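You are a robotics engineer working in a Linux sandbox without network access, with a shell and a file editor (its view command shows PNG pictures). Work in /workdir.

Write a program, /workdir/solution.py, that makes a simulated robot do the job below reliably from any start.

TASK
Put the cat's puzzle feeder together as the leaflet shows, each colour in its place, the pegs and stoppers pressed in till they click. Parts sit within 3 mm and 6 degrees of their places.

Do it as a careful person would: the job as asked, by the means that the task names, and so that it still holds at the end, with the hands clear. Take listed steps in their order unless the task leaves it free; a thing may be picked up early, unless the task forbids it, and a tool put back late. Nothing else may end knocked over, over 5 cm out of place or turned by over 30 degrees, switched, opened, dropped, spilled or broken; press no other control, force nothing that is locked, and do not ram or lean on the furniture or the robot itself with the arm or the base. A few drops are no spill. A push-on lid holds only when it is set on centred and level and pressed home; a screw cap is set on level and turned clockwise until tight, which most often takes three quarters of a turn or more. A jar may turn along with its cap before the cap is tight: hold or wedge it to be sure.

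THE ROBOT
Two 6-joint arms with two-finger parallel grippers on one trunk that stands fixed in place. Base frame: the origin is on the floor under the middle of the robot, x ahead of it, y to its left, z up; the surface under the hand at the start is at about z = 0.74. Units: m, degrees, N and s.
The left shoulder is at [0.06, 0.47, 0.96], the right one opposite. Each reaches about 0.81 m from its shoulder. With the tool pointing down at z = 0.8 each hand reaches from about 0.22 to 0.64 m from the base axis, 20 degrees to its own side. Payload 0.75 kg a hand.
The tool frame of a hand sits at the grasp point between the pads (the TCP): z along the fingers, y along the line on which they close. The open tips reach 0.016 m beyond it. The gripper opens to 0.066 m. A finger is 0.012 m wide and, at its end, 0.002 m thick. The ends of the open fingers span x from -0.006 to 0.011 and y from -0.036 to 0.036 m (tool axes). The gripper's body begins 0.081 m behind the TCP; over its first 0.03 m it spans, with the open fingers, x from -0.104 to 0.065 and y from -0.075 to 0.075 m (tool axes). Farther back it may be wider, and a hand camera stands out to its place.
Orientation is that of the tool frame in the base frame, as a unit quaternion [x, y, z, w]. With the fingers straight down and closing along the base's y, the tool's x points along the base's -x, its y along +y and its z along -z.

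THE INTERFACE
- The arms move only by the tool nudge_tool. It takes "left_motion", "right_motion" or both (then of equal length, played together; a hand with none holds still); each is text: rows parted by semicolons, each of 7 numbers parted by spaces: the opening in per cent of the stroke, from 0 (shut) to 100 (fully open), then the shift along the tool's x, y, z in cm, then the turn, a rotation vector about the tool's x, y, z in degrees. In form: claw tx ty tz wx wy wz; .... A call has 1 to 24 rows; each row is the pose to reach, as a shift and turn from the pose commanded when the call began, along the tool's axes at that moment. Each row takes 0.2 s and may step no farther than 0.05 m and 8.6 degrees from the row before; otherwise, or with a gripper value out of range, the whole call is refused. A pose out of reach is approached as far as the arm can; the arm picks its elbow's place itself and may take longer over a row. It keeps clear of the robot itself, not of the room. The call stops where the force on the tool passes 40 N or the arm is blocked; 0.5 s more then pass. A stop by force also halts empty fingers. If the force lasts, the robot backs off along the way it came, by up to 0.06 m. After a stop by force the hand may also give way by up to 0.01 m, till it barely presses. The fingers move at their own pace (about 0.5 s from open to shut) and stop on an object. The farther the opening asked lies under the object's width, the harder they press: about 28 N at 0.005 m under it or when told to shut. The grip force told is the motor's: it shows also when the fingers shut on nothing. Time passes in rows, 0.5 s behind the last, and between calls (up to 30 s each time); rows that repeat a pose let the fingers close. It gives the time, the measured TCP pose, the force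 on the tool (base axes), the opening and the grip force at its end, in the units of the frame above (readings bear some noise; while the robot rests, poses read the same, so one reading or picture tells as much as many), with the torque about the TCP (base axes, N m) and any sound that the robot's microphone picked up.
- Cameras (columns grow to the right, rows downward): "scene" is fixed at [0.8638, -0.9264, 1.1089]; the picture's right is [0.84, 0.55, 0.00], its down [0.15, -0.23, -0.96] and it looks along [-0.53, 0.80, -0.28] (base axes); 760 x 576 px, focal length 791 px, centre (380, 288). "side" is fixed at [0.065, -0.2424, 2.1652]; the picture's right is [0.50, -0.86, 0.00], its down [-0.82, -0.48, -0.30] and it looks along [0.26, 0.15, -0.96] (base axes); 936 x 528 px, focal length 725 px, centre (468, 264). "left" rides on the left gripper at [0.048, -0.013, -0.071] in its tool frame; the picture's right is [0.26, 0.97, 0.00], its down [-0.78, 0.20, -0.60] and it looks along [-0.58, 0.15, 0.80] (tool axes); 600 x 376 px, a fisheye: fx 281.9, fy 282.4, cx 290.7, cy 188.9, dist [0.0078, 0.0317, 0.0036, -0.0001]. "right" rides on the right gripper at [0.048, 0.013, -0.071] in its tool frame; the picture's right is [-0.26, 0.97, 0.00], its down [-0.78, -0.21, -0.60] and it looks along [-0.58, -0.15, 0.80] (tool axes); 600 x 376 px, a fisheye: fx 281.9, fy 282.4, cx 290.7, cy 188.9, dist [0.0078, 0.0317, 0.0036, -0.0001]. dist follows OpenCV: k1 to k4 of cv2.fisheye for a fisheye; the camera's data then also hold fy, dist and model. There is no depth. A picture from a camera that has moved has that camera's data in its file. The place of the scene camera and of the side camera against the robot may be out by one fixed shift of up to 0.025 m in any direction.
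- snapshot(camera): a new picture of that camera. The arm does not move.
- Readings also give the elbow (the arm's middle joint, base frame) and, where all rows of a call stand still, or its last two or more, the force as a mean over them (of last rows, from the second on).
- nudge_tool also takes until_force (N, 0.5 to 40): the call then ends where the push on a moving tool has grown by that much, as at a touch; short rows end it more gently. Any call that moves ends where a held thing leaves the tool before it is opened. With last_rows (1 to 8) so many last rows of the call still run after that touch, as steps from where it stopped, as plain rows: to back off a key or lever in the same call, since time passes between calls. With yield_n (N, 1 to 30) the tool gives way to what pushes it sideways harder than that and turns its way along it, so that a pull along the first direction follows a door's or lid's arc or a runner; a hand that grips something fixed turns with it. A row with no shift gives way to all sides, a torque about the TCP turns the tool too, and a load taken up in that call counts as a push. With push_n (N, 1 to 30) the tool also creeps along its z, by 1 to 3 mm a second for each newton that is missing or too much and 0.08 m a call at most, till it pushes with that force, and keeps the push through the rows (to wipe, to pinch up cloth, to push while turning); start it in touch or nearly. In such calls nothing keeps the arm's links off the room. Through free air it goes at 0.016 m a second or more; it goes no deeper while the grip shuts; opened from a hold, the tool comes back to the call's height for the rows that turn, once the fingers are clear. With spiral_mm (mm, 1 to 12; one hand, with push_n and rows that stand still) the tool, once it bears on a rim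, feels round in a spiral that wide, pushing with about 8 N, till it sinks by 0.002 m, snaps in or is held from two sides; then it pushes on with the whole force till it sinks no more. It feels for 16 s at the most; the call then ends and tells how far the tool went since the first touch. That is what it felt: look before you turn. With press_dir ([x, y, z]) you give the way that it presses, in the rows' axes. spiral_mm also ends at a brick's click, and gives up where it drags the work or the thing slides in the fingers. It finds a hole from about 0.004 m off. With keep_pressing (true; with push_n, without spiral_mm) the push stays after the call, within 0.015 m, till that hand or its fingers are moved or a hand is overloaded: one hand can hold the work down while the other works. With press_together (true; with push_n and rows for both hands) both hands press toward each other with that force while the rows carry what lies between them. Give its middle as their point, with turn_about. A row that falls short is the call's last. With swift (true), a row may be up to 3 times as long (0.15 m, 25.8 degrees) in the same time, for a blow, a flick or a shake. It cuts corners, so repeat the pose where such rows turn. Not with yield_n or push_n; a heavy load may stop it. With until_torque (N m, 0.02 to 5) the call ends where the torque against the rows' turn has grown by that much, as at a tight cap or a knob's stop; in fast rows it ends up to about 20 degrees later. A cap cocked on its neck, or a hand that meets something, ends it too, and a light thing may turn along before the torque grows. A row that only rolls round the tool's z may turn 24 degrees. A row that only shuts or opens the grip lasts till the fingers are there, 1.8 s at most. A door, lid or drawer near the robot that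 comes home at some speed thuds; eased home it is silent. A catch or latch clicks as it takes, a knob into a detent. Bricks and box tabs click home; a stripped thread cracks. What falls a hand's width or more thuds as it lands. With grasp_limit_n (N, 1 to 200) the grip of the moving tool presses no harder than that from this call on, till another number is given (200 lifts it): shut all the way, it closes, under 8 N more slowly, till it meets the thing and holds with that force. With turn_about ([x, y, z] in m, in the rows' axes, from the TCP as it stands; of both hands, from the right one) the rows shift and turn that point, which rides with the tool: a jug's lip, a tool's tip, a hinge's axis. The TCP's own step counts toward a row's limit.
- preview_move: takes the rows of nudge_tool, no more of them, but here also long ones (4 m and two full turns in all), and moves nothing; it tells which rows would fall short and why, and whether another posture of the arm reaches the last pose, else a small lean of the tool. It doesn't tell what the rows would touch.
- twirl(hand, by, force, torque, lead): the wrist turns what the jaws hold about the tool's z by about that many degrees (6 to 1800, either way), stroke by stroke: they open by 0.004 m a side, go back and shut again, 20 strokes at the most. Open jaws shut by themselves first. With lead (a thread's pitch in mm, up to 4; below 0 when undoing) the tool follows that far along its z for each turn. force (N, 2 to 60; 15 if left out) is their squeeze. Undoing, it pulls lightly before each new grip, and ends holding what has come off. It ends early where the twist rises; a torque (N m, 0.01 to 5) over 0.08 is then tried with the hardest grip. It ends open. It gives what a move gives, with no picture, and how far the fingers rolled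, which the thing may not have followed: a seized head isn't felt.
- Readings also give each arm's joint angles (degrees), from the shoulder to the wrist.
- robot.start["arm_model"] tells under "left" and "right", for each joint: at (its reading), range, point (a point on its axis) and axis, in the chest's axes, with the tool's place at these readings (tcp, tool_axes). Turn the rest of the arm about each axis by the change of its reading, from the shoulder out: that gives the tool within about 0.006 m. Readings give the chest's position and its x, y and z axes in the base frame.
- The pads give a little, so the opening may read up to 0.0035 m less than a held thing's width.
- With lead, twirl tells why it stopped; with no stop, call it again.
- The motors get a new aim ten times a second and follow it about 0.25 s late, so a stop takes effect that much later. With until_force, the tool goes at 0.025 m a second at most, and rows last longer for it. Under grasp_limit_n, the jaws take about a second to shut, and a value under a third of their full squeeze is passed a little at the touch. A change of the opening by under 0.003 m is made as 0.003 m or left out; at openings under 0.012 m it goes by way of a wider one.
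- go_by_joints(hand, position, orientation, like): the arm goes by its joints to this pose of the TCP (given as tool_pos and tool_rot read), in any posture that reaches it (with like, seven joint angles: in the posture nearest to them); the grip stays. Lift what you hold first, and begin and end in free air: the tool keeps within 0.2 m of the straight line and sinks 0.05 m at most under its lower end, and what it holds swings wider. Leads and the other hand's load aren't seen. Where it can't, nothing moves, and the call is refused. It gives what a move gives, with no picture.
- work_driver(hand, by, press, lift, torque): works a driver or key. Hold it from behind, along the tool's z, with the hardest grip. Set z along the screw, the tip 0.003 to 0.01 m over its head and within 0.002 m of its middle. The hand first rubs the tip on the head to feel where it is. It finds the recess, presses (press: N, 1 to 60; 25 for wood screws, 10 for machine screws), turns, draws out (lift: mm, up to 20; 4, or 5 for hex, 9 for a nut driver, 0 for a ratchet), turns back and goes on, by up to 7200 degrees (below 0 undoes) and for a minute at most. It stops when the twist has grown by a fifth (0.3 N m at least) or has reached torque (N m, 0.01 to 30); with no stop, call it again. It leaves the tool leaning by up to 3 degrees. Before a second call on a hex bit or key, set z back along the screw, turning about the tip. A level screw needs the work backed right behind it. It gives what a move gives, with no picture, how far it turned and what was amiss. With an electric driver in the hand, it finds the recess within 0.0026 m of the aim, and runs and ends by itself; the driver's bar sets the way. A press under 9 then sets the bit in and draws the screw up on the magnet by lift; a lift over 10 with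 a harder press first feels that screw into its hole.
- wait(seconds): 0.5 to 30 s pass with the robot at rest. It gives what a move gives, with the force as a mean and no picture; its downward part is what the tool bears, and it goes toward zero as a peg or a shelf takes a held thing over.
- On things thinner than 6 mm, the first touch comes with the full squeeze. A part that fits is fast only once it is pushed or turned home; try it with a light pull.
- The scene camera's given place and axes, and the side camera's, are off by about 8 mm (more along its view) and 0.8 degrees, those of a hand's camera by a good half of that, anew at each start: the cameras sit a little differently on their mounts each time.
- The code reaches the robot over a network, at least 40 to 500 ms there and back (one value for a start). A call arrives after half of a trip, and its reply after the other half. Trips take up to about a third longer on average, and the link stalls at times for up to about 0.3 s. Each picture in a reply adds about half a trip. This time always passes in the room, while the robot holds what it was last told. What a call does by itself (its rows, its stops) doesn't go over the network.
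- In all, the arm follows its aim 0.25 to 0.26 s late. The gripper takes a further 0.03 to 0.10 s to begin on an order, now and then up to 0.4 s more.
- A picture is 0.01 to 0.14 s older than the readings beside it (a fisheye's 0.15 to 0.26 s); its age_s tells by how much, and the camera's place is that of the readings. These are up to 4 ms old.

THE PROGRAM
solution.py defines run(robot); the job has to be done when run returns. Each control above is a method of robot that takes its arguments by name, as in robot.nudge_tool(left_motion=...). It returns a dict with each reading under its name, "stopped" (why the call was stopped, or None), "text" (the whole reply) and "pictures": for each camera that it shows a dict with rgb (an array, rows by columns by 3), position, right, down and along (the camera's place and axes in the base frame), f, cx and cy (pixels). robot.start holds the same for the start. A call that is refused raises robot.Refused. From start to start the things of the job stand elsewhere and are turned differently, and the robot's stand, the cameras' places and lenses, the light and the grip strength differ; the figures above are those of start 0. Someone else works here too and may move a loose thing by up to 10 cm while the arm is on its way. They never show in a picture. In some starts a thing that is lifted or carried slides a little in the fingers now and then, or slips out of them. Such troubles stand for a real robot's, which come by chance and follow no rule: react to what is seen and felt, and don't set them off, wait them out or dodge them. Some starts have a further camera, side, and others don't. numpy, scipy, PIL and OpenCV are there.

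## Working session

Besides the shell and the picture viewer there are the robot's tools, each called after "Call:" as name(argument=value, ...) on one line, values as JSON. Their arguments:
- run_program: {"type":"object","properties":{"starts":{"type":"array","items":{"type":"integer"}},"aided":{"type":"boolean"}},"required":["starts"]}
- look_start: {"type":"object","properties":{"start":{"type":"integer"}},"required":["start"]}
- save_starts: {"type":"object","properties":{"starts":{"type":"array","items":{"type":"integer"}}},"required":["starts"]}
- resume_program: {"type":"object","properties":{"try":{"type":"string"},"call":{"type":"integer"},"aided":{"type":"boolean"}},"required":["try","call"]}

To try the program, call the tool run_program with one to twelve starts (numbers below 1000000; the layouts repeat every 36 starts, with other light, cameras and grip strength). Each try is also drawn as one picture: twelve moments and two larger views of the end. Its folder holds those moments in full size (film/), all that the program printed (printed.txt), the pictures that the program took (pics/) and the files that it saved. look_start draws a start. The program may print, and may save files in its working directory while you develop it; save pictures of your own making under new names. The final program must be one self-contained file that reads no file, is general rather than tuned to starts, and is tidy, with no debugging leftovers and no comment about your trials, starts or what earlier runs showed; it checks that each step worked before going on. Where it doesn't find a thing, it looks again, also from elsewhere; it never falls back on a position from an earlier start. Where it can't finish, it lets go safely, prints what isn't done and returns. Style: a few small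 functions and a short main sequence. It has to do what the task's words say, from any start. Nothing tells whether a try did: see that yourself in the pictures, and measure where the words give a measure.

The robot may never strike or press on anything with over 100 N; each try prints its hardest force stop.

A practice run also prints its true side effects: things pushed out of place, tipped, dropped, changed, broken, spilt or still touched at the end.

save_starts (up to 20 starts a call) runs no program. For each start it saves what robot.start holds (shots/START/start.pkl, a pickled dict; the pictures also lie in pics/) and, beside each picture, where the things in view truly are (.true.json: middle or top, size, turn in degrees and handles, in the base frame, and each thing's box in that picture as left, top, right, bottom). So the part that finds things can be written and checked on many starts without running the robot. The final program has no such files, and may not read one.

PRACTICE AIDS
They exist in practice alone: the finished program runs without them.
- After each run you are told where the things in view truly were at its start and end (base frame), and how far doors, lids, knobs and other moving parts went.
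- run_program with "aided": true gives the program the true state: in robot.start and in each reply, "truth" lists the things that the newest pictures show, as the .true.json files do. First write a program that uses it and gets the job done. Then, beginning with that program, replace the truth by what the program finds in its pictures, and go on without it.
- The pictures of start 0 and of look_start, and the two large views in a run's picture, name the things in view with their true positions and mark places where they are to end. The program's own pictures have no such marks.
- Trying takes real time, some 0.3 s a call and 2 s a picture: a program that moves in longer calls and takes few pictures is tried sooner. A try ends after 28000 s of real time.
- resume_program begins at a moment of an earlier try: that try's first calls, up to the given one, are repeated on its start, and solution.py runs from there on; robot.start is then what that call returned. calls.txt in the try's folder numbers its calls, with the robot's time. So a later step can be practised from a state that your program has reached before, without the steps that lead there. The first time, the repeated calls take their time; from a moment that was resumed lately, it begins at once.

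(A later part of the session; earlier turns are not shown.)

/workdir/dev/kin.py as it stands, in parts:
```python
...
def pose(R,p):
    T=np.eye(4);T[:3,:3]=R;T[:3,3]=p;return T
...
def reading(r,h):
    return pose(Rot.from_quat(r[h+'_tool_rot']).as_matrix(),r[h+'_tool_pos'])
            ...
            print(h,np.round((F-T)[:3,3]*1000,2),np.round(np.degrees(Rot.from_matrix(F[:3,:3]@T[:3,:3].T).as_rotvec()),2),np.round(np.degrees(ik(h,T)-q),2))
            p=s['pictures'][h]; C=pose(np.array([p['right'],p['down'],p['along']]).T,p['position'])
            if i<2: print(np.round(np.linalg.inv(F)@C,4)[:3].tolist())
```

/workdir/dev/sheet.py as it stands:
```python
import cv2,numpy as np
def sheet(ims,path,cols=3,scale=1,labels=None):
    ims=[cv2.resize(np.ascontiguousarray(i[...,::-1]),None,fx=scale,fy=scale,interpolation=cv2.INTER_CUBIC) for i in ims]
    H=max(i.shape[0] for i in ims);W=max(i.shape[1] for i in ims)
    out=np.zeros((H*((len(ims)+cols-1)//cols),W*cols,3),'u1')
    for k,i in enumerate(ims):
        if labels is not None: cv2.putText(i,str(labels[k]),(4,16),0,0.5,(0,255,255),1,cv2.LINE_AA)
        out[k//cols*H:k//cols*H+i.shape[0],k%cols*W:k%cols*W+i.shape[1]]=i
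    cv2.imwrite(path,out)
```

View /workdir/pics/a.png

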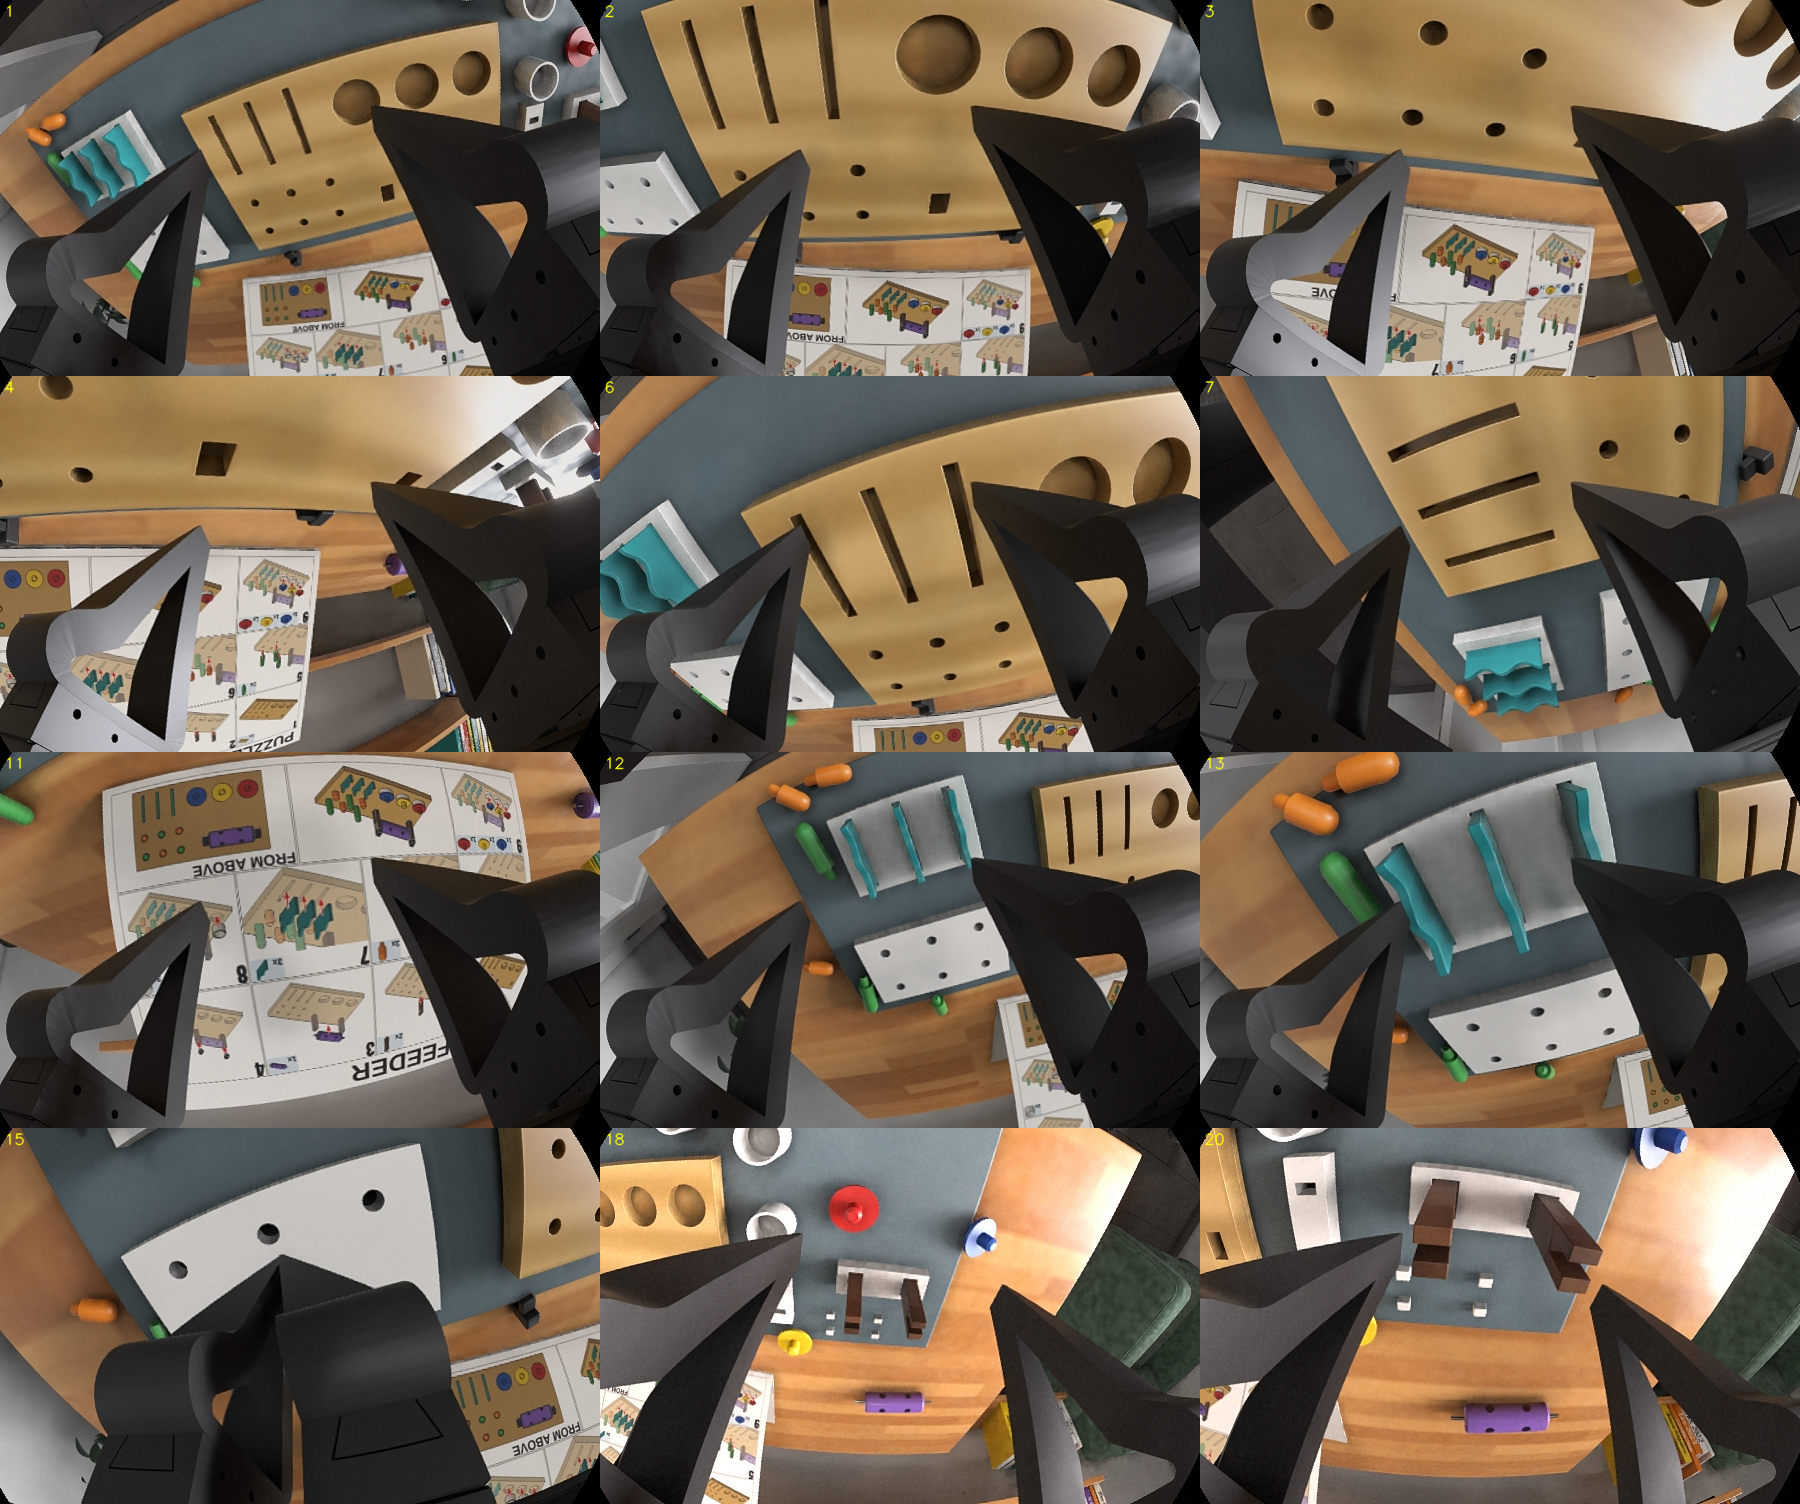

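```bash
cd /workdir/dev; python3 -c "
import json,glob,collections,numpy as np
sizes=collections.defaultdict(set)
for i in range(36):
    T={}
    for f in glob.glob(f'../shots/{i}/pics/*.true.json'):
        for t in json.load(open(f))['things']:
            T[(t['name'],tuple(t['centre']))]=t; sizes[t['name']].add(tuple(t['size']))
    b=[t for t in T.values() if 'base' in t['name']][0]
    f=[t for t in T.values() if 'fence' in t['name']]
    p=[t for t in T.values() if 'post' in t['name']]
    d=[t for t in T.values() if 'drum' in t['name']]
    tl=[(t['name'][:5],t['tilt']) for t in T.values() if t['tilt'] not in(0,90)]
    print(i,len(T),b['centre'],b['yaw'],'F',f[1]['centre'][:2] if len(f)>1 else '',f[0]['yaw'] if f else '','D',[(x['centre'],x['yaw']) for x in d],tl)
print(sizes)
"
python3 -c "
import pickle
from sheet import *
L=pickle.load(open('../runs/004_start24/log.pkl','rb'))
M=pickle.load(open('../runs/004_start16/log.pkl','rb'))
N=pickle.load(open('../runs/004_start0/log.pkl','rb'))
sheet([M[i]['pic']['rgb'] for i in (3,19,21)]+[N[i]['pic']['rgb'] for i in (19,20,23)],'../pics/a.png')
"
```

```text
0 16 [0.445, -0.056, 0.763] -89.0 F [0.365, -0.348] -89.0 D [([0.574, 0.247, 0.771], 170.0)] [('knob ', 34), ('treat', 11)]
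1 16 [0.429, -0.02, 0.763] 80.0 F [0.364, -0.303] -91.0 D [([0.657, 0.319, 0.759], 86.0)] [('treat', 140), ('tall ', 112)]
2 16 [0.417, -0.108, 0.763] -90.0 F [0.33, -0.397] -90.0 D [([0.52, 0.201, 0.777], -90.0)] [('knob ', 27), ('tall ', 112)]
3 16 [0.456, 0.028, 0.763] -89.0 F [0.374, -0.263] -89.0 D [([0.552, 0.339, 0.777], -89.0)] [('treat', 34)]
4 16 [0.463, -0.021, 0.763] -88.0 F [0.386, -0.314] -88.0 D [([0.554, 0.291, 0.777], -88.0)] [('knob ', 28)]
5 16 [0.451, -0.092, 0.763] 114.0 F [0.366, -0.354] -92.0 D [([0.569, 0.276, 0.777], -90.0)] [('treat', 25)]
6 16 [0.489, -0.011, 0.763] -90.0 F [0.405, -0.301] -90.0 D [([0.632, 0.288, 0.77], -173.0)] [('knob ', 27), ('treat', 122)]
7 16 [0.463, -0.037, 0.763] -91.0 F [0.373, -0.326] -91.0 D [([0.576, 0.366, 0.771], -50.0)] [('knob ', 32), ('treat', 11)]
8 16 [0.502, 0.008, 0.763] -90.0 F [0.414, -0.281] -90.0 D [([0.653, 0.324, 0.769], 27.0)] [('knob ', 27), ('knob ', 27), ('treat', 13)]
9 16 [0.449, 0.019, 0.763] -92.0 F [0.355, -0.268] -92.0 D [([0.559, 0.326, 0.777], -92.0)] [('treat', 27)]
10 16 [0.465, -0.101, 0.763] -91.0 F [0.377, -0.39] -91.0 D [([0.562, 0.288, 0.773], 98.0)] [('treat', 13)]
11 16 [0.405, -0.11, 0.763] -90.0 F [0.32, -0.4] -90.0 D [([0.471, 0.306, 0.771], -166.0)] [('knob ', 3), ('treat', 11)]
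12 16 [0.396, -0.117, 0.763] -90.0 F [0.309, -0.407] -90.0 D [([0.632, 0.141, 0.759], 87.0)] [('treat', 34)]
13 16 [0.459, -0.118, 0.763] -91.0 F [0.369, -0.407] -91.0 D [([0.599, 0.177, 0.771], -34.0)] [('knob ', 22), ('knob ', 28), ('treat', 11)]
14 16 [0.44, -0.093, 0.763] -89.0 F [0.358, -0.384] -89.0 D [([0.568, 0.225, 0.772], -142.0)] [('treat', 9)]
15 16 [0.507, -0.034, 0.763] 73.0 F [0.42, -0.3] -90.0 D [([0.594, 0.391, 0.771], -85.0)] [('knob ', 25), ('treat', 11)]
16 16 [0.455, -0.062, 0.763] -90.0 F [0.368, -0.351] -90.0 D [([0.606, 0.329, 0.769], -27.0)] [('knob ', 26), ('treat', 13)]
17 16 [0.455, 0.04, 0.763] -90.0 F [0.37, -0.25] -90.0 D [([0.555, 0.35, 0.777], -90.0)] [('treat', 29)]
18 16 [0.455, 0.04, 0.763] -90.0 F [0.37, -0.25] -90.0 D [([0.579, 0.424, 0.773], 55.0)] [('treat', 29), ('treat', 12)]
19 16 [0.456, -0.058, 0.763] -90.0 F [0.369, -0.347] -90.0 D [([0.574, 0.344, 0.771], -145.0)] [('knob ', 29), ('treat', 11)]
20 16 [0.357, -0.149, 0.763] 101.0 F [0.32, -0.4] -90.0 D [([0.469, 0.213, 0.771], -90.0)] [('knob ', 37), ('treat', 34)]
21 16 [0.455, 0.04, 0.763] -90.0 F [0.37, -0.25] -90.0 D [([0.741, 0.455, 0.759], 112.0)] [('knob ', 24), ('treat', 172)]
22 16 [0.462, -0.099, 0.763] 80.0 F [0.37, -0.35] -90.0 D [([0.601, 0.332, 0.77], 11.0)] [('treat', 16), ('short', 89)]
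23 16 [0.448, -0.055, 0.763] -89.0 F [0.368, -0.346] -89.0 D [([0.575, 0.265, 0.771], -155.0)] [('treat', 11)]
24 16 [0.455, -0.06, 0.763] -90.0 F [0.37, -0.35] -90.0 D [([0.735, 0.337, 0.759], 93.0)] [('knob ', 29), ('treat', 39), ('tall ', 112)]
25 16 [0.455, -0.06, 0.763] -90.0 F [0.37, -0.35] -90.0 D [([0.567, 0.326, 0.771], 134.0)] [('treat', 11)]
26 16 [0.455, -0.06, 0.763] -90.0 F [0.37, -0.35] -90.0 D [([0.555, 0.25, 0.777], -90.0)] [('treat', 27)]
27 16 [0.458, -0.049, 0.763] -88.0 F [0.382, -0.342] -88.0 D [([0.582, 0.26, 0.771], -7.0)] [('treat', 11)]
28 16 [0.44, -0.109, 0.763] 175.0 F [0.362, -0.359] -91.0 D [([0.344, 0.127, 0.771], 177.0)] [('treat', 26), ('treat', 11)]
29 16 [0.448, -0.059, 0.763] -89.0 F [0.366, -0.349] -89.0 D [([0.545, 0.252, 0.777], -89.0)] [('treat', 31)]
30 16 [0.515, 0.0, 0.763] -91.0 F [0.427, -0.289] -91.0 D [([0.724, 0.243, 0.759], 26.0)] [('treat', 37)]
31 16 [0.455, -0.01, 0.763] -90.0 F [0.37, -0.3] -90.0 D [([0.556, 0.324, 0.778], 110.0)] [('knob ', 30), ('treat', 8)]
32 16 [0.447, 0.025, 0.763] -89.0 F [0.367, -0.267] -89.0 D [([0.541, 0.337, 0.777], -89.0)] [('knob ', 28)]
33 16 [0.462, -0.111, 0.763] -92.0 F [0.367, -0.398] -92.0 D [([0.572, 0.196, 0.777], -92.0)] []
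34 16 [0.451, -0.068, 0.763] -90.0 F [0.368, -0.358] -90.0 D [([0.584, 0.067, 0.771], 92.0)] [('treat', 26), ('knob ', 32), ('treat', 11), ('short', 110)]
35 16 [0.49, 0.099, 0.763] 179.0 F [0.404, -0.267] -90.0 D [([0.627, 0.289, 0.771], 95.0)] [('treat', 33), ('knob ', 27), ('treat', 5)]
defaultdict(<class 'set'>, {'puzzle feeder base': {(0.32, 0.2, 0.022)}, 'wavy fence': {(0.006, 0.07, 0.039)}, 'treat well': {(0.044, 0.044, 0.03)}, 'knob cover': {(0.048, 0.048, 0.029)}, 'forked post': {(0.014, 0.022, 0.085)}, 'treat drum': {(0.138, 0.038, 0.038)}, 'tall peg': {(0.018, 0.018, 0.065)}, 'short peg': {(0.018, 0.018, 0.043)}})
```

View /workdir/pics/a.png

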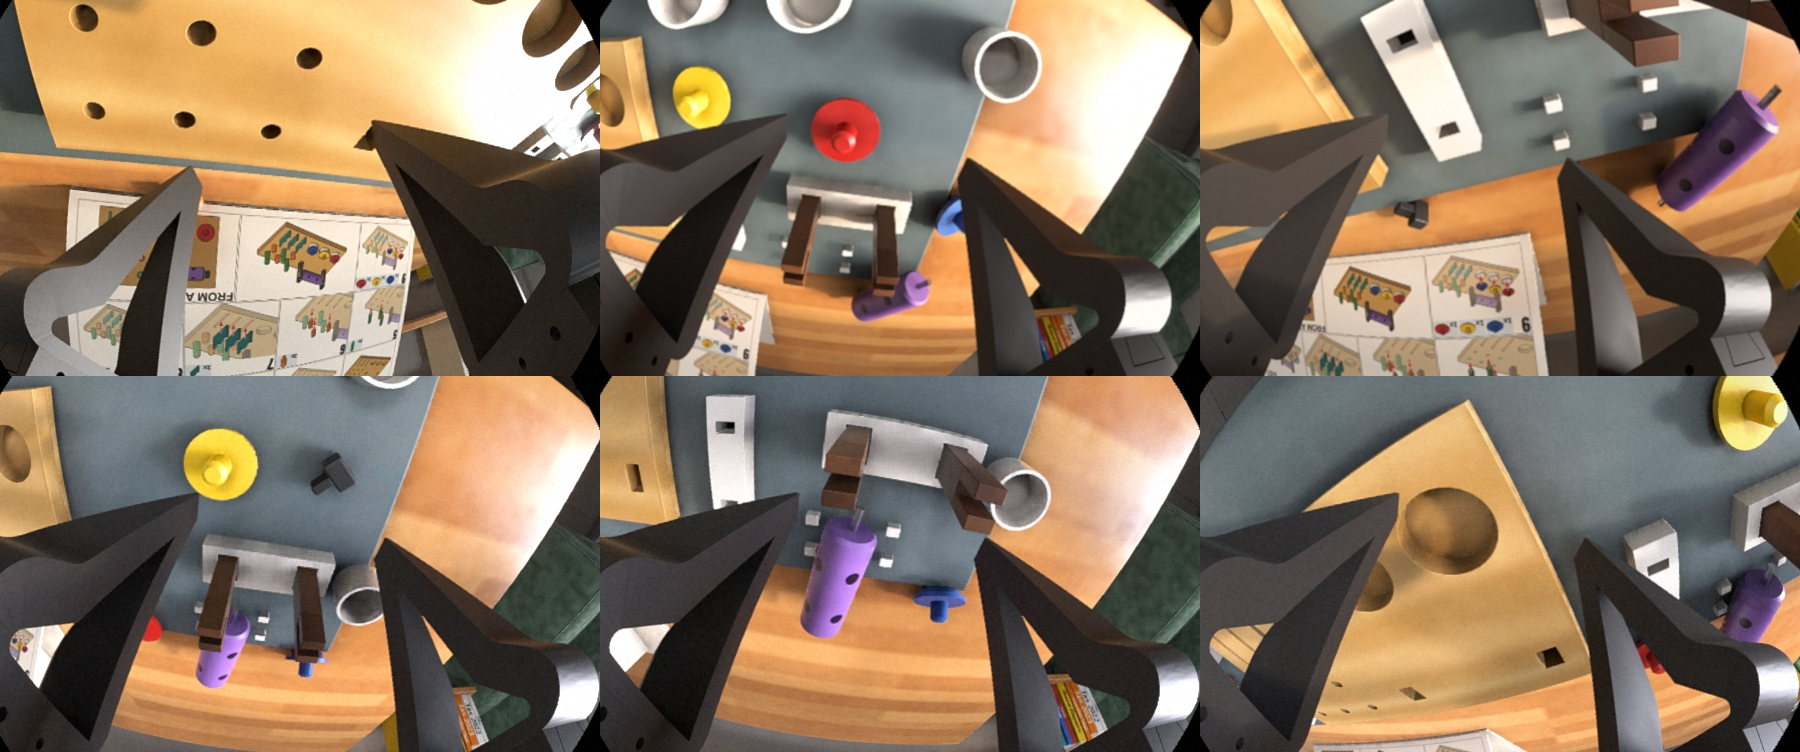

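```bash
cd /workdir
cd dev; cat > vis.py <<'E'
import numpy as np, cv2
from scipy.spatial import ConvexHull
from kin import *
def move(T,P): return P@T[:3,:3].T+T[:3,3]
def inv(T): return pose(T[:3,:3].T,-T[:3,:3].T@T[:3,3])
def twist(x): return pose(Rot.from_rotvec(x[3:]).as_matrix(),x[:3])
def untwist(T): return np.r_[T[:3,3],Rot.from_matrix(T[:3,:3]).as_rotvec()]
def unit(v): return v/np.maximum(np.linalg.norm(v,axis=-1,keepdims=True),1e-12)
class Solid:
    def __init__(s,pts):
        pts=np.asarray(pts,float); hull=ConvexHull(pts); s.pts=pts[hull.vertices]
        s.planes=np.unique(hull.equations.round(6),axis=0)
        a,b,n1,n2=[],[],[],[]
        for i,(tri,nb) in enumerate(zip(hull.simplices,hull.neighbors)):
            for k,j in enumerate(nb):
                if i<j and hull.equations[i,:3]@hull.equations[j,:3]<0.99999:
                    a.append(pts[tri[k-1]]);b.append(pts[tri[k-2]]);n1.append(hull.equations[i,:3]);n2.append(hull.equations[j,:3])
        s.a,s.b,s.n1,s.n2=map(np.array,(a,b,n1,n2)); s.sharp=(s.n1*s.n2).sum(1)<0.6
    def edges(s,eye):
        f1,f2=((eye-s.a)*s.n1).sum(1)>0,((eye-s.a)*s.n2).sum(1)>0
        k=(f1!=f2)|(f1&f2&s.sharp)
        return s.a[k],s.b[k]
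    def hides(s,eye,P,grow=0.0):
        d0=s.planes[:,:3]@eye+s.planes[:,3]-grow; d1=P@s.planes[:,:3].T+s.planes[:,3]-grow
        with np.errstate(all='ignore'): t=d0/(d0-d1)
        lo=np.where(d0>d1,t,-1).max(1); hi=np.where(d0<d1,t,2).min(1)
        return np.maximum(lo,0)<np.minimum(hi,1)
def box(x0,x1,y0,y1,z0,z1): return Solid([(x,y,z) for x in(x0,x1) for y in(y0,y1) for z in(z0,z1)])
def ring(x,y,z,r,n=24):
    a=np.arange(n)*2*np.pi/n; return np.c_[x+r*np.cos(a),y+r*np.sin(a),np.full(n,z)]
def rect(x,y,z,w,h): return np.array([[x-w/2,y-h/2,z],[x+w/2,y-h/2,z],[x+w/2,y+h/2,z],[x-w/2,y+h/2,z]])
def lathe(*prof,n=24): return Solid(np.vstack([ring(0,0,z,r,n) for r,z in prof]))
def sample(a,b,eye,step):
    L=np.linalg.norm(b-a,axis=1)/np.linalg.norm((a+b)/2-eye,axis=1)/step
    n=np.maximum(np.round(L).astype(int),1); i=np.repeat(np.arange(len(n)),n)
    t=(np.arange(n.sum())-np.repeat(np.cumsum(n)-n,n)+.5)/n[i]
    return a[i]+t[:,None]*(b-a)[i],unit(b-a)[i],np.minimum(L/n,1)[i]
class View:
    def __init__(s,pic):
        s.rgb=pic['rgb']; s.f=np.array([pic['f'],pic['fy']]); s.c=np.array([pic['cx'],pic['cy']]); s.k=np.array(pic['dist'])
        s.T=pose(Rot.from_matrix(np.array([pic['right'],pic['down'],pic['along']]).T).as_matrix(),pic['position'])
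        s.img=cv2.GaussianBlur(np.sqrt(s.rgb.astype('f4')+8)*20,(0,0),0.7)
    def proj(s,C):
        r=np.maximum(np.hypot(C[...,0],C[...,1]),1e-9); t=np.arctan2(r,C[...,2]); t2=t*t
        d=t*(1+t2*(s.k[0]+t2*(s.k[1]+t2*(s.k[2]+t2*s.k[3]))))
        return C[...,:2]*(d/r)[...,None]*s.f+s.c
    def ray(s,uv):
        m=(np.asarray(uv,float)-s.c)/s.f; d=np.maximum(np.linalg.norm(m,axis=-1),1e-9); t=d.copy()
        for _ in range(12):
            t2=t*t; t=d/(1+t2*(s.k[0]+t2*(s.k[1]+t2*(s.k[2]+t2*s.k[3]))))
        return np.concatenate([m*(np.sin(t)/d)[...,None],np.cos(t)[...,None]],-1)
    def px(s,P): return s.proj(move(inv(s.T),P))
    def inside(s,uv,m=4):
        return (uv[...,0]>m)&(uv[...,1]>m)&(uv[...,0]<599-m)&(uv[...,1]<375-m)&(np.linalg.norm(uv-s.c,axis=-1)<305)
    def at(s,uv,img=None):
        uv=uv.astype('f4'); return cv2.remap(s.img if img is None else img,uv[...,0],uv[...,1],cv2.INTER_LINEAR,borderMode=cv2.BORDER_REPLICATE)
    def profile(s,uv,n,R):
        d=np.arange(-R-1,R+1.01,.5); t=n[:,::-1]*[1,-1]
        v=sum(s.at(uv[:,None]+d[:,None]*n[:,None]+k*t[:,None]) for k in(-1.2,0,1.2))/3
        return d[1:-1],v[:,2:]-v[:,:-2]
    def search(s,uv,n,R):
        d,g=s.profile(uv,n,R); g=np.linalg.norm(g,axis=2)
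        pk=(g[:,1:-1]>=g[:,2:])&(g[:,1:-1]>g[:,:-2]); sat=g/(g+12)
        i=np.argmax(pk*sat[:,1:-1]**2*np.exp(-.5*(d[1:-1]/(.7*R))**2),1)+1; j=np.arange(len(i))
        a,b,c=g[j,i-1],g[j,i],g[j,i+1]
        return d[i]+np.clip(.25*(c-a)/np.maximum(2*b-a-c,1e-6),-.5,.5),sat[j,i]**2*pk[j,i-1]
    def flat(s,z,x0,x1,y0,y1,res,F=np.eye(4)):
        X,Y=np.meshgrid(np.arange(x0,x1,res),np.arange(y1,y0,-res))
        uv=s.px(move(F,np.stack([X,Y,np.full_like(X,z)],-1)))
        return s.at(uv,s.rgb)*s.inside(uv,0)[...,None]
def draw(v,P,scale=2,col=(255,0,255),im=None):
    if im is None: im=cv2.resize(v.rgb,None,fx=scale,fy=scale,interpolation=cv2.INTER_CUBIC)
    for u in v.px(P):
        if abs(u).max()<2000: cv2.circle(im,tuple(int(x) for x in ((u+.5)*scale-.5)*16),12,col,-1,cv2.LINE_AA,4)
    return im
E
python3 -c "
import pickle
from vis import *
from sheet import *
L=pickle.load(open('../runs/004_start24/log.pkl','rb'))
ims=[]
for i,(x0,y0) in ((15,(60,60)),(16,(60,60)),(3,(0,60))):
    ims.append(L[i]['pic']['rgb'])
sheet([L[16]['pic']['rgb'],L[20]['pic']['rgb']],'../pics/a.png',cols=1,scale=2.5)
print(L[16]['r']['right_grip_width'],L[15]['r']['right_grip_width'])
"
```

```text
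0.0201 0.0
```

View /workdir/pics/a.png

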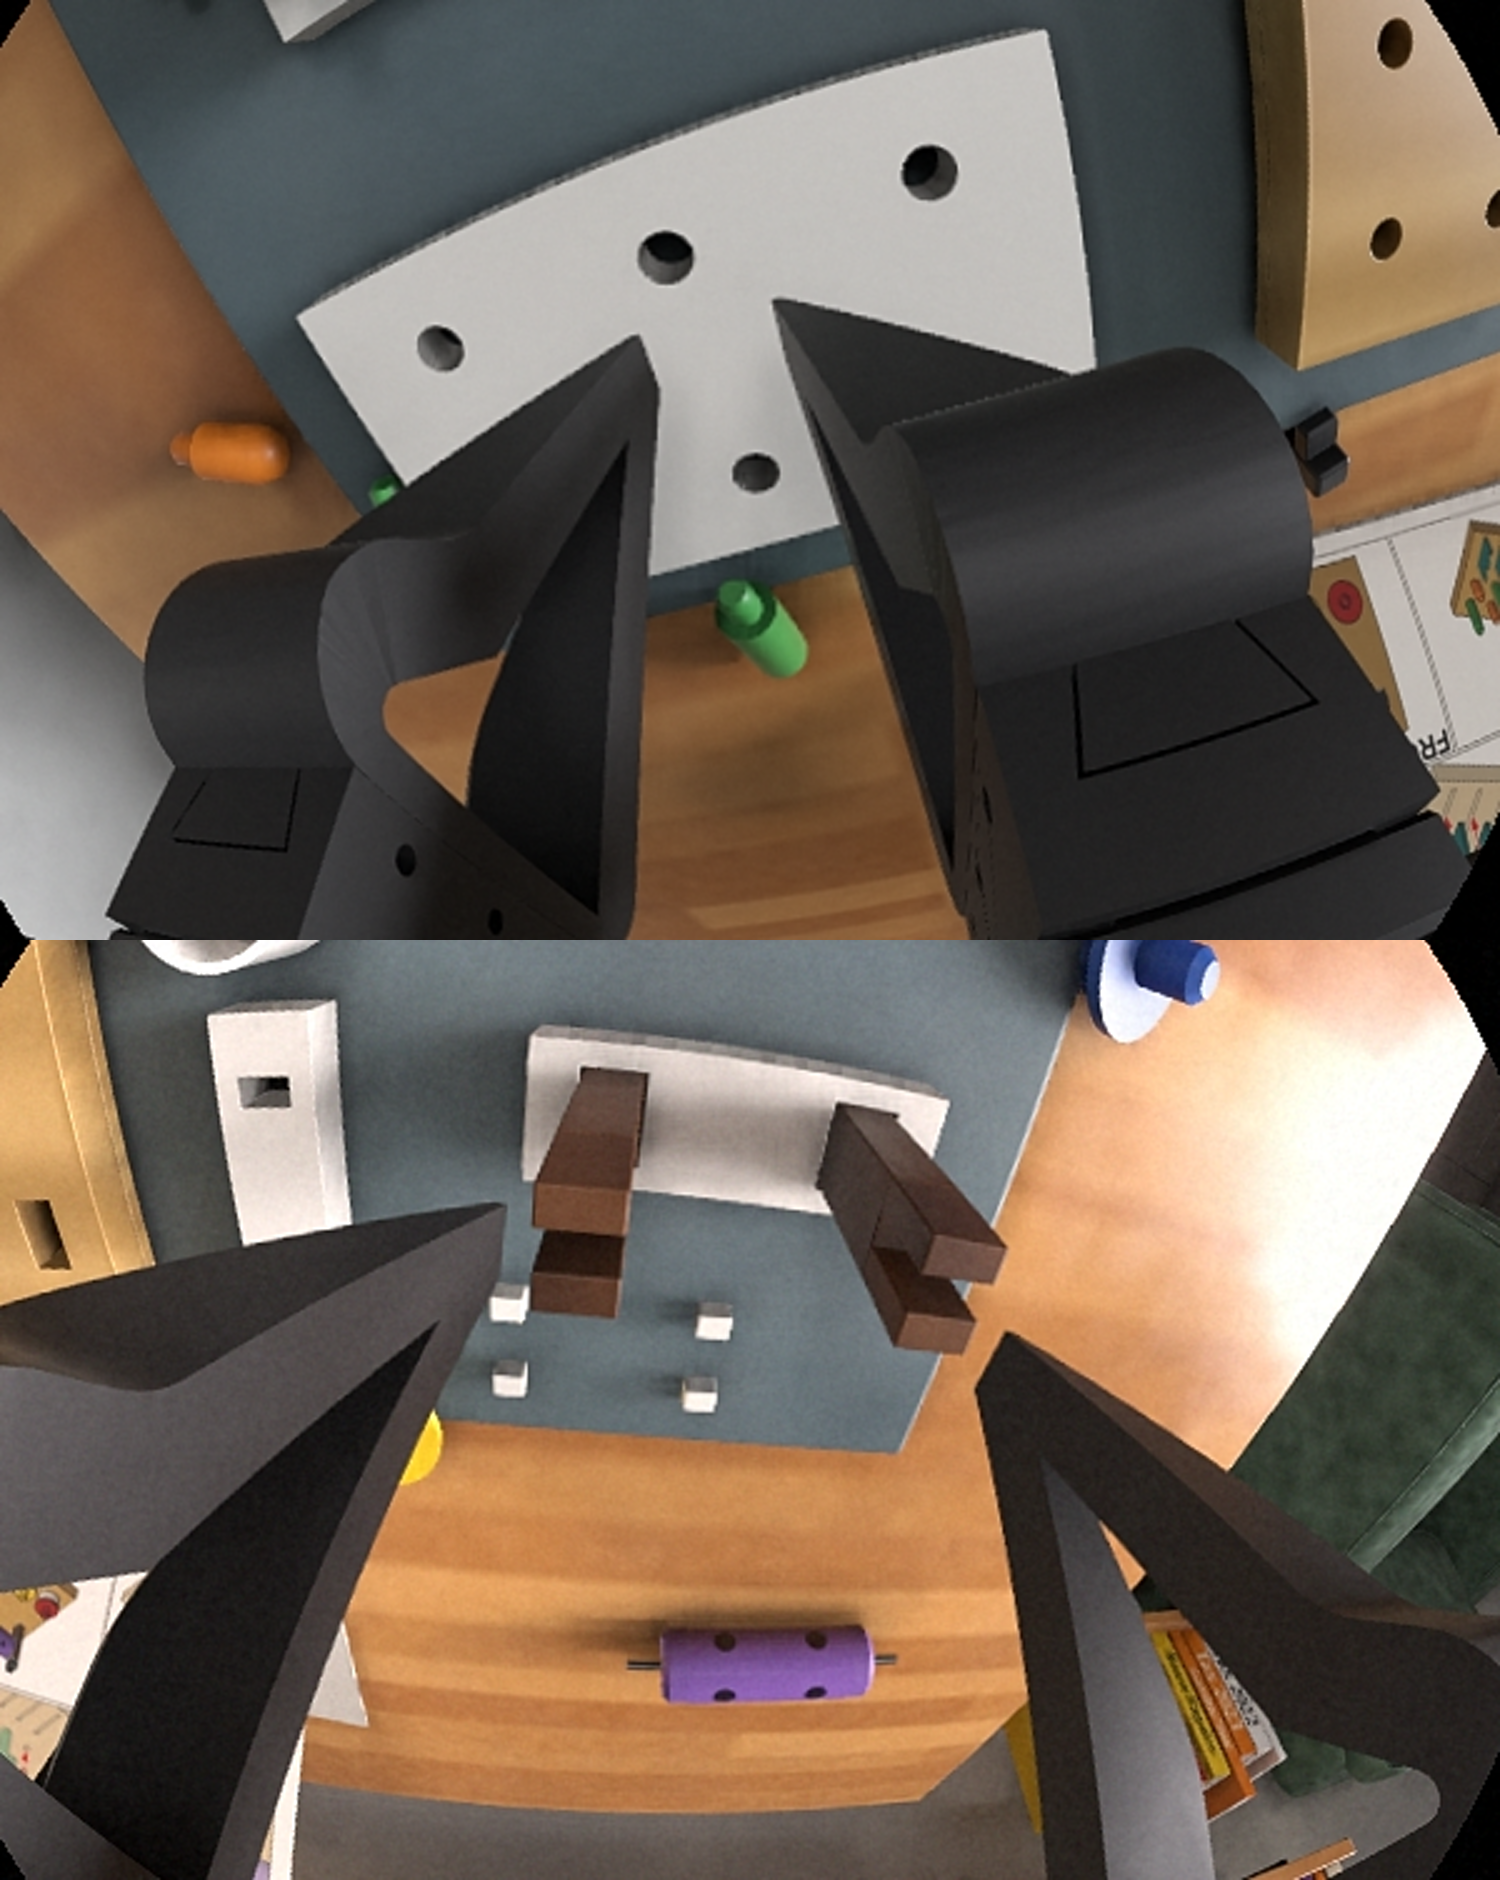

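```bash
cd /workdir/dev; cat > t1.py <<'E'
import pickle
from vis import *
from scipy.optimize import least_squares
L=pickle.load(open('../runs/004_start24/log.pkl','rb'))
Cs={'left':[],'right':[]}
for st in (0,3,16,24):
  for e in pickle.load(open(f'../runs/004_start{st}/log.pkl','rb')):
    Cs[e['h']].append(inv(reading(e['r'],e['h']))@View(e['pic']).T)
for h in Cs:
    A=np.array(Cs[h]); print(h,A[:,:3,3].mean(0).round(5),A[:,:3,3].std(0).round(5),Rot.from_matrix(A[:,:3,:3]).mean().as_quat().round(5),np.degrees((Rot.from_matrix(A[:,:3,:3])*Rot.from_matrix(A[:,:3,:3]).mean().inv()).as_rotvec()).std(0))
v=View(L[16]['pic']); C=inv(reading(L[16]['r'],'right'))@v.T
def hit(uv,y,off=np.zeros(3)):
    d=C[:3,:3]@v.ray(uv); o=C[:3,3]+off; return o+d*(y-o[1])/d[1]
def tri(obs):
    f=lambda P: np.concatenate([v.proj(move(inv(C),P+[0,y,0]))-np.array(uv) for uv,y in obs])
    s=least_squares(f,[0,0,0]); return s.x.round(4),s.fun.round(1)
w=.0201/2;W=.0659/2
print('tip+',tri([((256,134),-w),((310.5,119),w),((200,151),-W),((373.5,106),W)]))
print('tip-',tri([((263.6,156),-w),((316,142),w),((208.5,167),-W),((373.5,130),W)]))
dy=tri([((256,134),-w),((310.5,119),w),((200,151),-W),((373.5,106),W)])[0][1]
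for n,uv in (('inner -x edge',(632,900)),('mid',(645,600)),('notch',(628,442)),('+x inner corner',(480,535)),('horn',(400,540)),('horn2',(320,640)),('horn3',(352,765))):
    print(n,hit(np.array(uv)/2.5,-w+dy).round(4))
print('outer',tri([((135,216),-w-.022),((428,149),w+.022)]))
E
python3 t1.py
```

```text
left [ 0.04798 -0.01295 -0.07058] [0.00082 0.00086 0.00022] [ 0.24882  0.1918  -0.57912 -0.75228] [0.0592334  0.06705203 0.06365393]
right [ 0.04785  0.01258 -0.07144] [0.00079 0.00093 0.00029] [ 0.19152  0.24902 -0.75234 -0.57904] [0.05786782 0.06560145 0.05898494]
tip+ (array([ 0.0083, -0.0017,  0.0201]), array([-0.1, -0.3, -0. ,  1.3, -0.3, -1.7,  0.4,  0.6]))
tip- (array([-0.0016, -0.0023,  0.0217]), array([-0.5, -1.4, -1.3,  0.5,  1. ,  1.2,  0.9, -0.3]))
inner -x edge [-0.009  -0.0118 -0.0512]
mid [-0.0054 -0.0118 -0.0188]
notch [ 0.0051 -0.0118 -0.003 ]
+x inner corner [ 0.0226 -0.0118 -0.0386]
horn [ 0.0284 -0.0118 -0.0455]
horn2 [ 0.0301 -0.0118 -0.054 ]
horn3 [ 0.0255 -0.0118 -0.0577]
outer (array([ 0.018 , -0.0015, -0.0282]), array([-0.3, -1.3,  0.2,  1.1]))
```

```bash
cd /workdir/dev; cat > t2.py <<'E'
import pickle
from vis import *
from sheet import *
from scipy.optimize import least_squares
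from scipy.sparse import lil_matrix
for st in (0,3,16,24):
  LL=pickle.load(open(f'../runs/004_start{st}/log.pkl','rb'))
  for h in ('left','right'):
    A=np.array([inv(reading(e['r'],e['h']))@View(e['pic']).T for e in LL if e['h']==h]); print(st,h,A[:,:3,3].mean(0).round(5),A[:,:3,3].std(0).round(5))
C0={'left':pose(Rot.from_quat([0.24892,0.19166,-0.57908,-0.75231]).as_matrix(),[.048,-.013,-.071]),'right':pose(Rot.from_quat([0.19166,0.24892,-0.75231,-0.57908]).as_matrix(),[.048,.013,-.071])}
# g: xa xb zt xa1(z=-.05) xo yo (outer +x edge at z=-.025) t0 xin
def fedges(g,w,h):
    xa,xb,zt,xa1,xo,yo,t0,xbo=g; out=[]
    for s in(-1,1):
        y=s*w/2
        out+=[((xa,y,zt),(xb,y,zt),4),((xa,y,zt),(xa1,y,-.05),30),((xbo,y+s*t0,zt),(xo,y+s*yo,-.025),22)]
    P=[];D=[]
    for a,b,n in out:
        a,b=np.array(a),np.array(b); t=(np.arange(n)+.7)/(n+.4); P.append(a+t[:,None]*(b-a)); D.append(np.tile(unit(b-a),(n,1)))
    return np.vstack(P),np.vstack(D)
def look(v,T,P,D,R):
    uv=v.proj(move(T,P)); t=unit(v.proj(move(T,P+1e-4*D))-uv); n=t[:,::-1]*[1,-1]
    d,w=v.search(uv,n,R); return uv+n*d[:,None],n,w*v.inside(uv)
g=np.array([-.002,.008,.018,-.0095,.017,.02,.001,.008])
sets=[]
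for st in (0,3,16,24):
  LL=pickle.load(open(f'../runs/004_start{st}/log.pkl','rb'))
  for h in ('left','right'):
    sets.append((h,[(View(e['pic']),e['r'][h+'_grip_width']) for e in LL if e['h']==h and e['r'][h+'_grip_width']>0.01][-7:]))
for st in range(36):
    s=pickle.load(open(f'../shots/{st}/start.pkl','rb'))
    for h in C0: sets.append((h,[(View(s['pictures'][h]),s[h+'_grip_width'])]))
rng=np.random.default_rng(0)
X=[]
for h,vs in sets:
    G=[]
    for v,w in vs:
        gx=cv2.Sobel(v.img,-1,1,0)/4; gy=cv2.Sobel(v.img,-1,0,1)/4; m=np.sqrt((gx**2+gy**2).sum(2)); G.append(cv2.GaussianBlur(m/(m+15),(0,0),1.5))
    best=np.zeros(6)
    for sc in (1,.4,.2):
        c=best+sc*rng.normal(size=(1500,6))*[.004,.004,.004,.006,.006,.006]; score=-.002*((c/[.004,.004,.004,.008,.008,.008])**2).sum(1)
        for (v,w),m in zip(vs,G):
            P=move(inv(C0[h]),fedges(g,w,h)[0]); Q=P+c[:,None,:3]+np.cross(c[:,None,3:],P)
            score+=v.at(v.proj(Q),m).mean(1)/len(vs)
        best=c[score.argmax()]
    X.append(best)
X=np.array(X)
for R in (5,4,3,2,2):
    obs=[[look(v,twist(x)@inv(C0[h]),*fedges(g,w,h),R) for v,w in vs] for (h,vs),x in zip(sets,X)]
    def res1(i,g,x):
        h,vs=sets[i]; T=twist(x)@inv(C0[h])
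        return np.concatenate([((v.proj(move(T,fedges(g,w,h)[0]))-q)*n).sum(1)*np.sqrt(wt) for (v,w),(q,n,wt) in zip(vs,obs[i])])
    for it in range(3):
        N=8+6*len(sets); H=np.zeros((N,N)); b=np.zeros(N); rr=[]
        for i in range(len(sets)):
            z=np.r_[g,X[i]]; r=res1(i,g,X[i]); J=np.array([(res1(i,*np.split(z+1e-6*e,[8]))-r)/1e-6 for e in np.eye(14)]).T
            w=1/(1+(r/.6)**2)/(1+len(sets[i][1]))/2; ix=np.r_[0:8,8+6*i:14+6*i]
            H[np.ix_(ix,ix)]+=J.T@(J*w[:,None]); b[ix]-=J.T@(r*w); p=1/np.array([.003]*3+[.005]*3)**2
            H[ix[8:],ix[8:]]+=p; b[ix[8:]]-=p*X[i]; rr.append(np.median(abs(r)))
        H[range(8),range(8)]+=1e4
        d=np.linalg.solve(H,b); g+=d[:8]; X+=d[8:].reshape(-1,6)
    print(g.round(4),np.median(rr),np.max(rr))
print(X.mean(0).round(4),X.std(0).round(4))
print((X[:8]*1000).round(1))
for st,i in((0,0),(3,2),(16,4),(24,6)): print((X[8+2*st:10+2*st]*1000).round(1))
ims=[]
for i,k in((7,-2),(6,0),(20,0),(31,0)):
    h,vs=sets[i]; v,w=vs[k]; v.T=C0[h]@inv(twist(X[i])); ims.append(draw(v,fedges(g,w,h)[0],1.5))
sheet(ims,'../pics/a.png',2)
E
python3 t2.py
```

```text
0 left [ 0.04881 -0.01248 -0.07076] [0.00042 0.00063 0.00022]
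0 right [ 0.04875  0.01251 -0.0715 ] [0.00051 0.00048 0.00024]
3 left [ 0.04765 -0.0134  -0.07058] [0.00044 0.00046 0.00021]
3 right [ 0.04741  0.01246 -0.07125] [0.00045 0.00066 0.00027]
16 left [ 0.04726 -0.01214 -0.07053] [0.00075 0.00054 0.00018]
16 right [ 0.04764  0.0136  -0.07142] [0.00083 0.0006  0.00032]
24 left [ 0.04819 -0.01378 -0.07046] [0.00067 0.00053 0.00016]
24 right [ 0.04759  0.01175 -0.07159] [0.00049 0.00083 0.0002 ]
[-0.0029  0.0139  0.0185 -0.0105  0.0178  0.0151 -0.0028  0.0087] 0.34142992579080034 0.825142175610006
[-0.003   0.0133  0.0183 -0.0103  0.0178  0.0153 -0.0027  0.0088] 0.29255438183133337 0.6945775737843889
[-0.0031  0.0133  0.0182 -0.0101  0.0178  0.0154 -0.0026  0.0088] 0.2474907411713379 0.5064062973206174
[-0.0033  0.0131  0.0182 -0.0099  0.0177  0.0156 -0.0024  0.0087] 0.18256571340370345 0.39818941293218707
[-0.0033  0.013   0.0182 -0.0098  0.0177  0.0157 -0.0023  0.0087] 0.18548027629055266 0.37849835084350825
[-0.0004 -0.0003 -0.0002 -0.0001 -0.0004  0.0002] [0.0026 0.002  0.0026 0.0015 0.0017 0.0029]
[[-1.6  1.4 -1.9  0.3  1.9 -1.4]
 [-2.3  1.9  1.5 -0.4 -1.6 -2.5]
 [-0.9 -0.7  0.2 -0.5  1.1  2.5]
 [-0.1  0.3  0.9 -1.5 -2.5 -4.7]
 [-6.3 -0.5  1.5  1.5 -4.5  2.8]
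 [-1.2  1.7  0.7 -2.7 -1.5 -3.4]
 [ 0.5 -1.6 -3.9  2.7  1.6 -4.4]
 [-0.6 -3.1  2.4 -1.1 -0.5 -6.7]]
[[-1.8  1.1 -0.9  0.3  0.9 -2.1]
 [-2.   1.9  1.3 -0.5 -2.3 -1.7]]
[[-0.8 -0.5 -0.2 -0.6  0.6  2.2]
 [ 0.  -0.   1.9 -0.6 -1.4 -2.3]]
[[-6.1 -0.3  0.6  0.3 -3.1  2.9]
 [-1.1  1.6  1.6 -1.9 -1.1 -2. ]]
[[ 0.9 -1.3 -4.9  2.   0.9 -3. ]
 [-0.5 -3.1  2.4 -0.4 -0.5 -5.1]]
```

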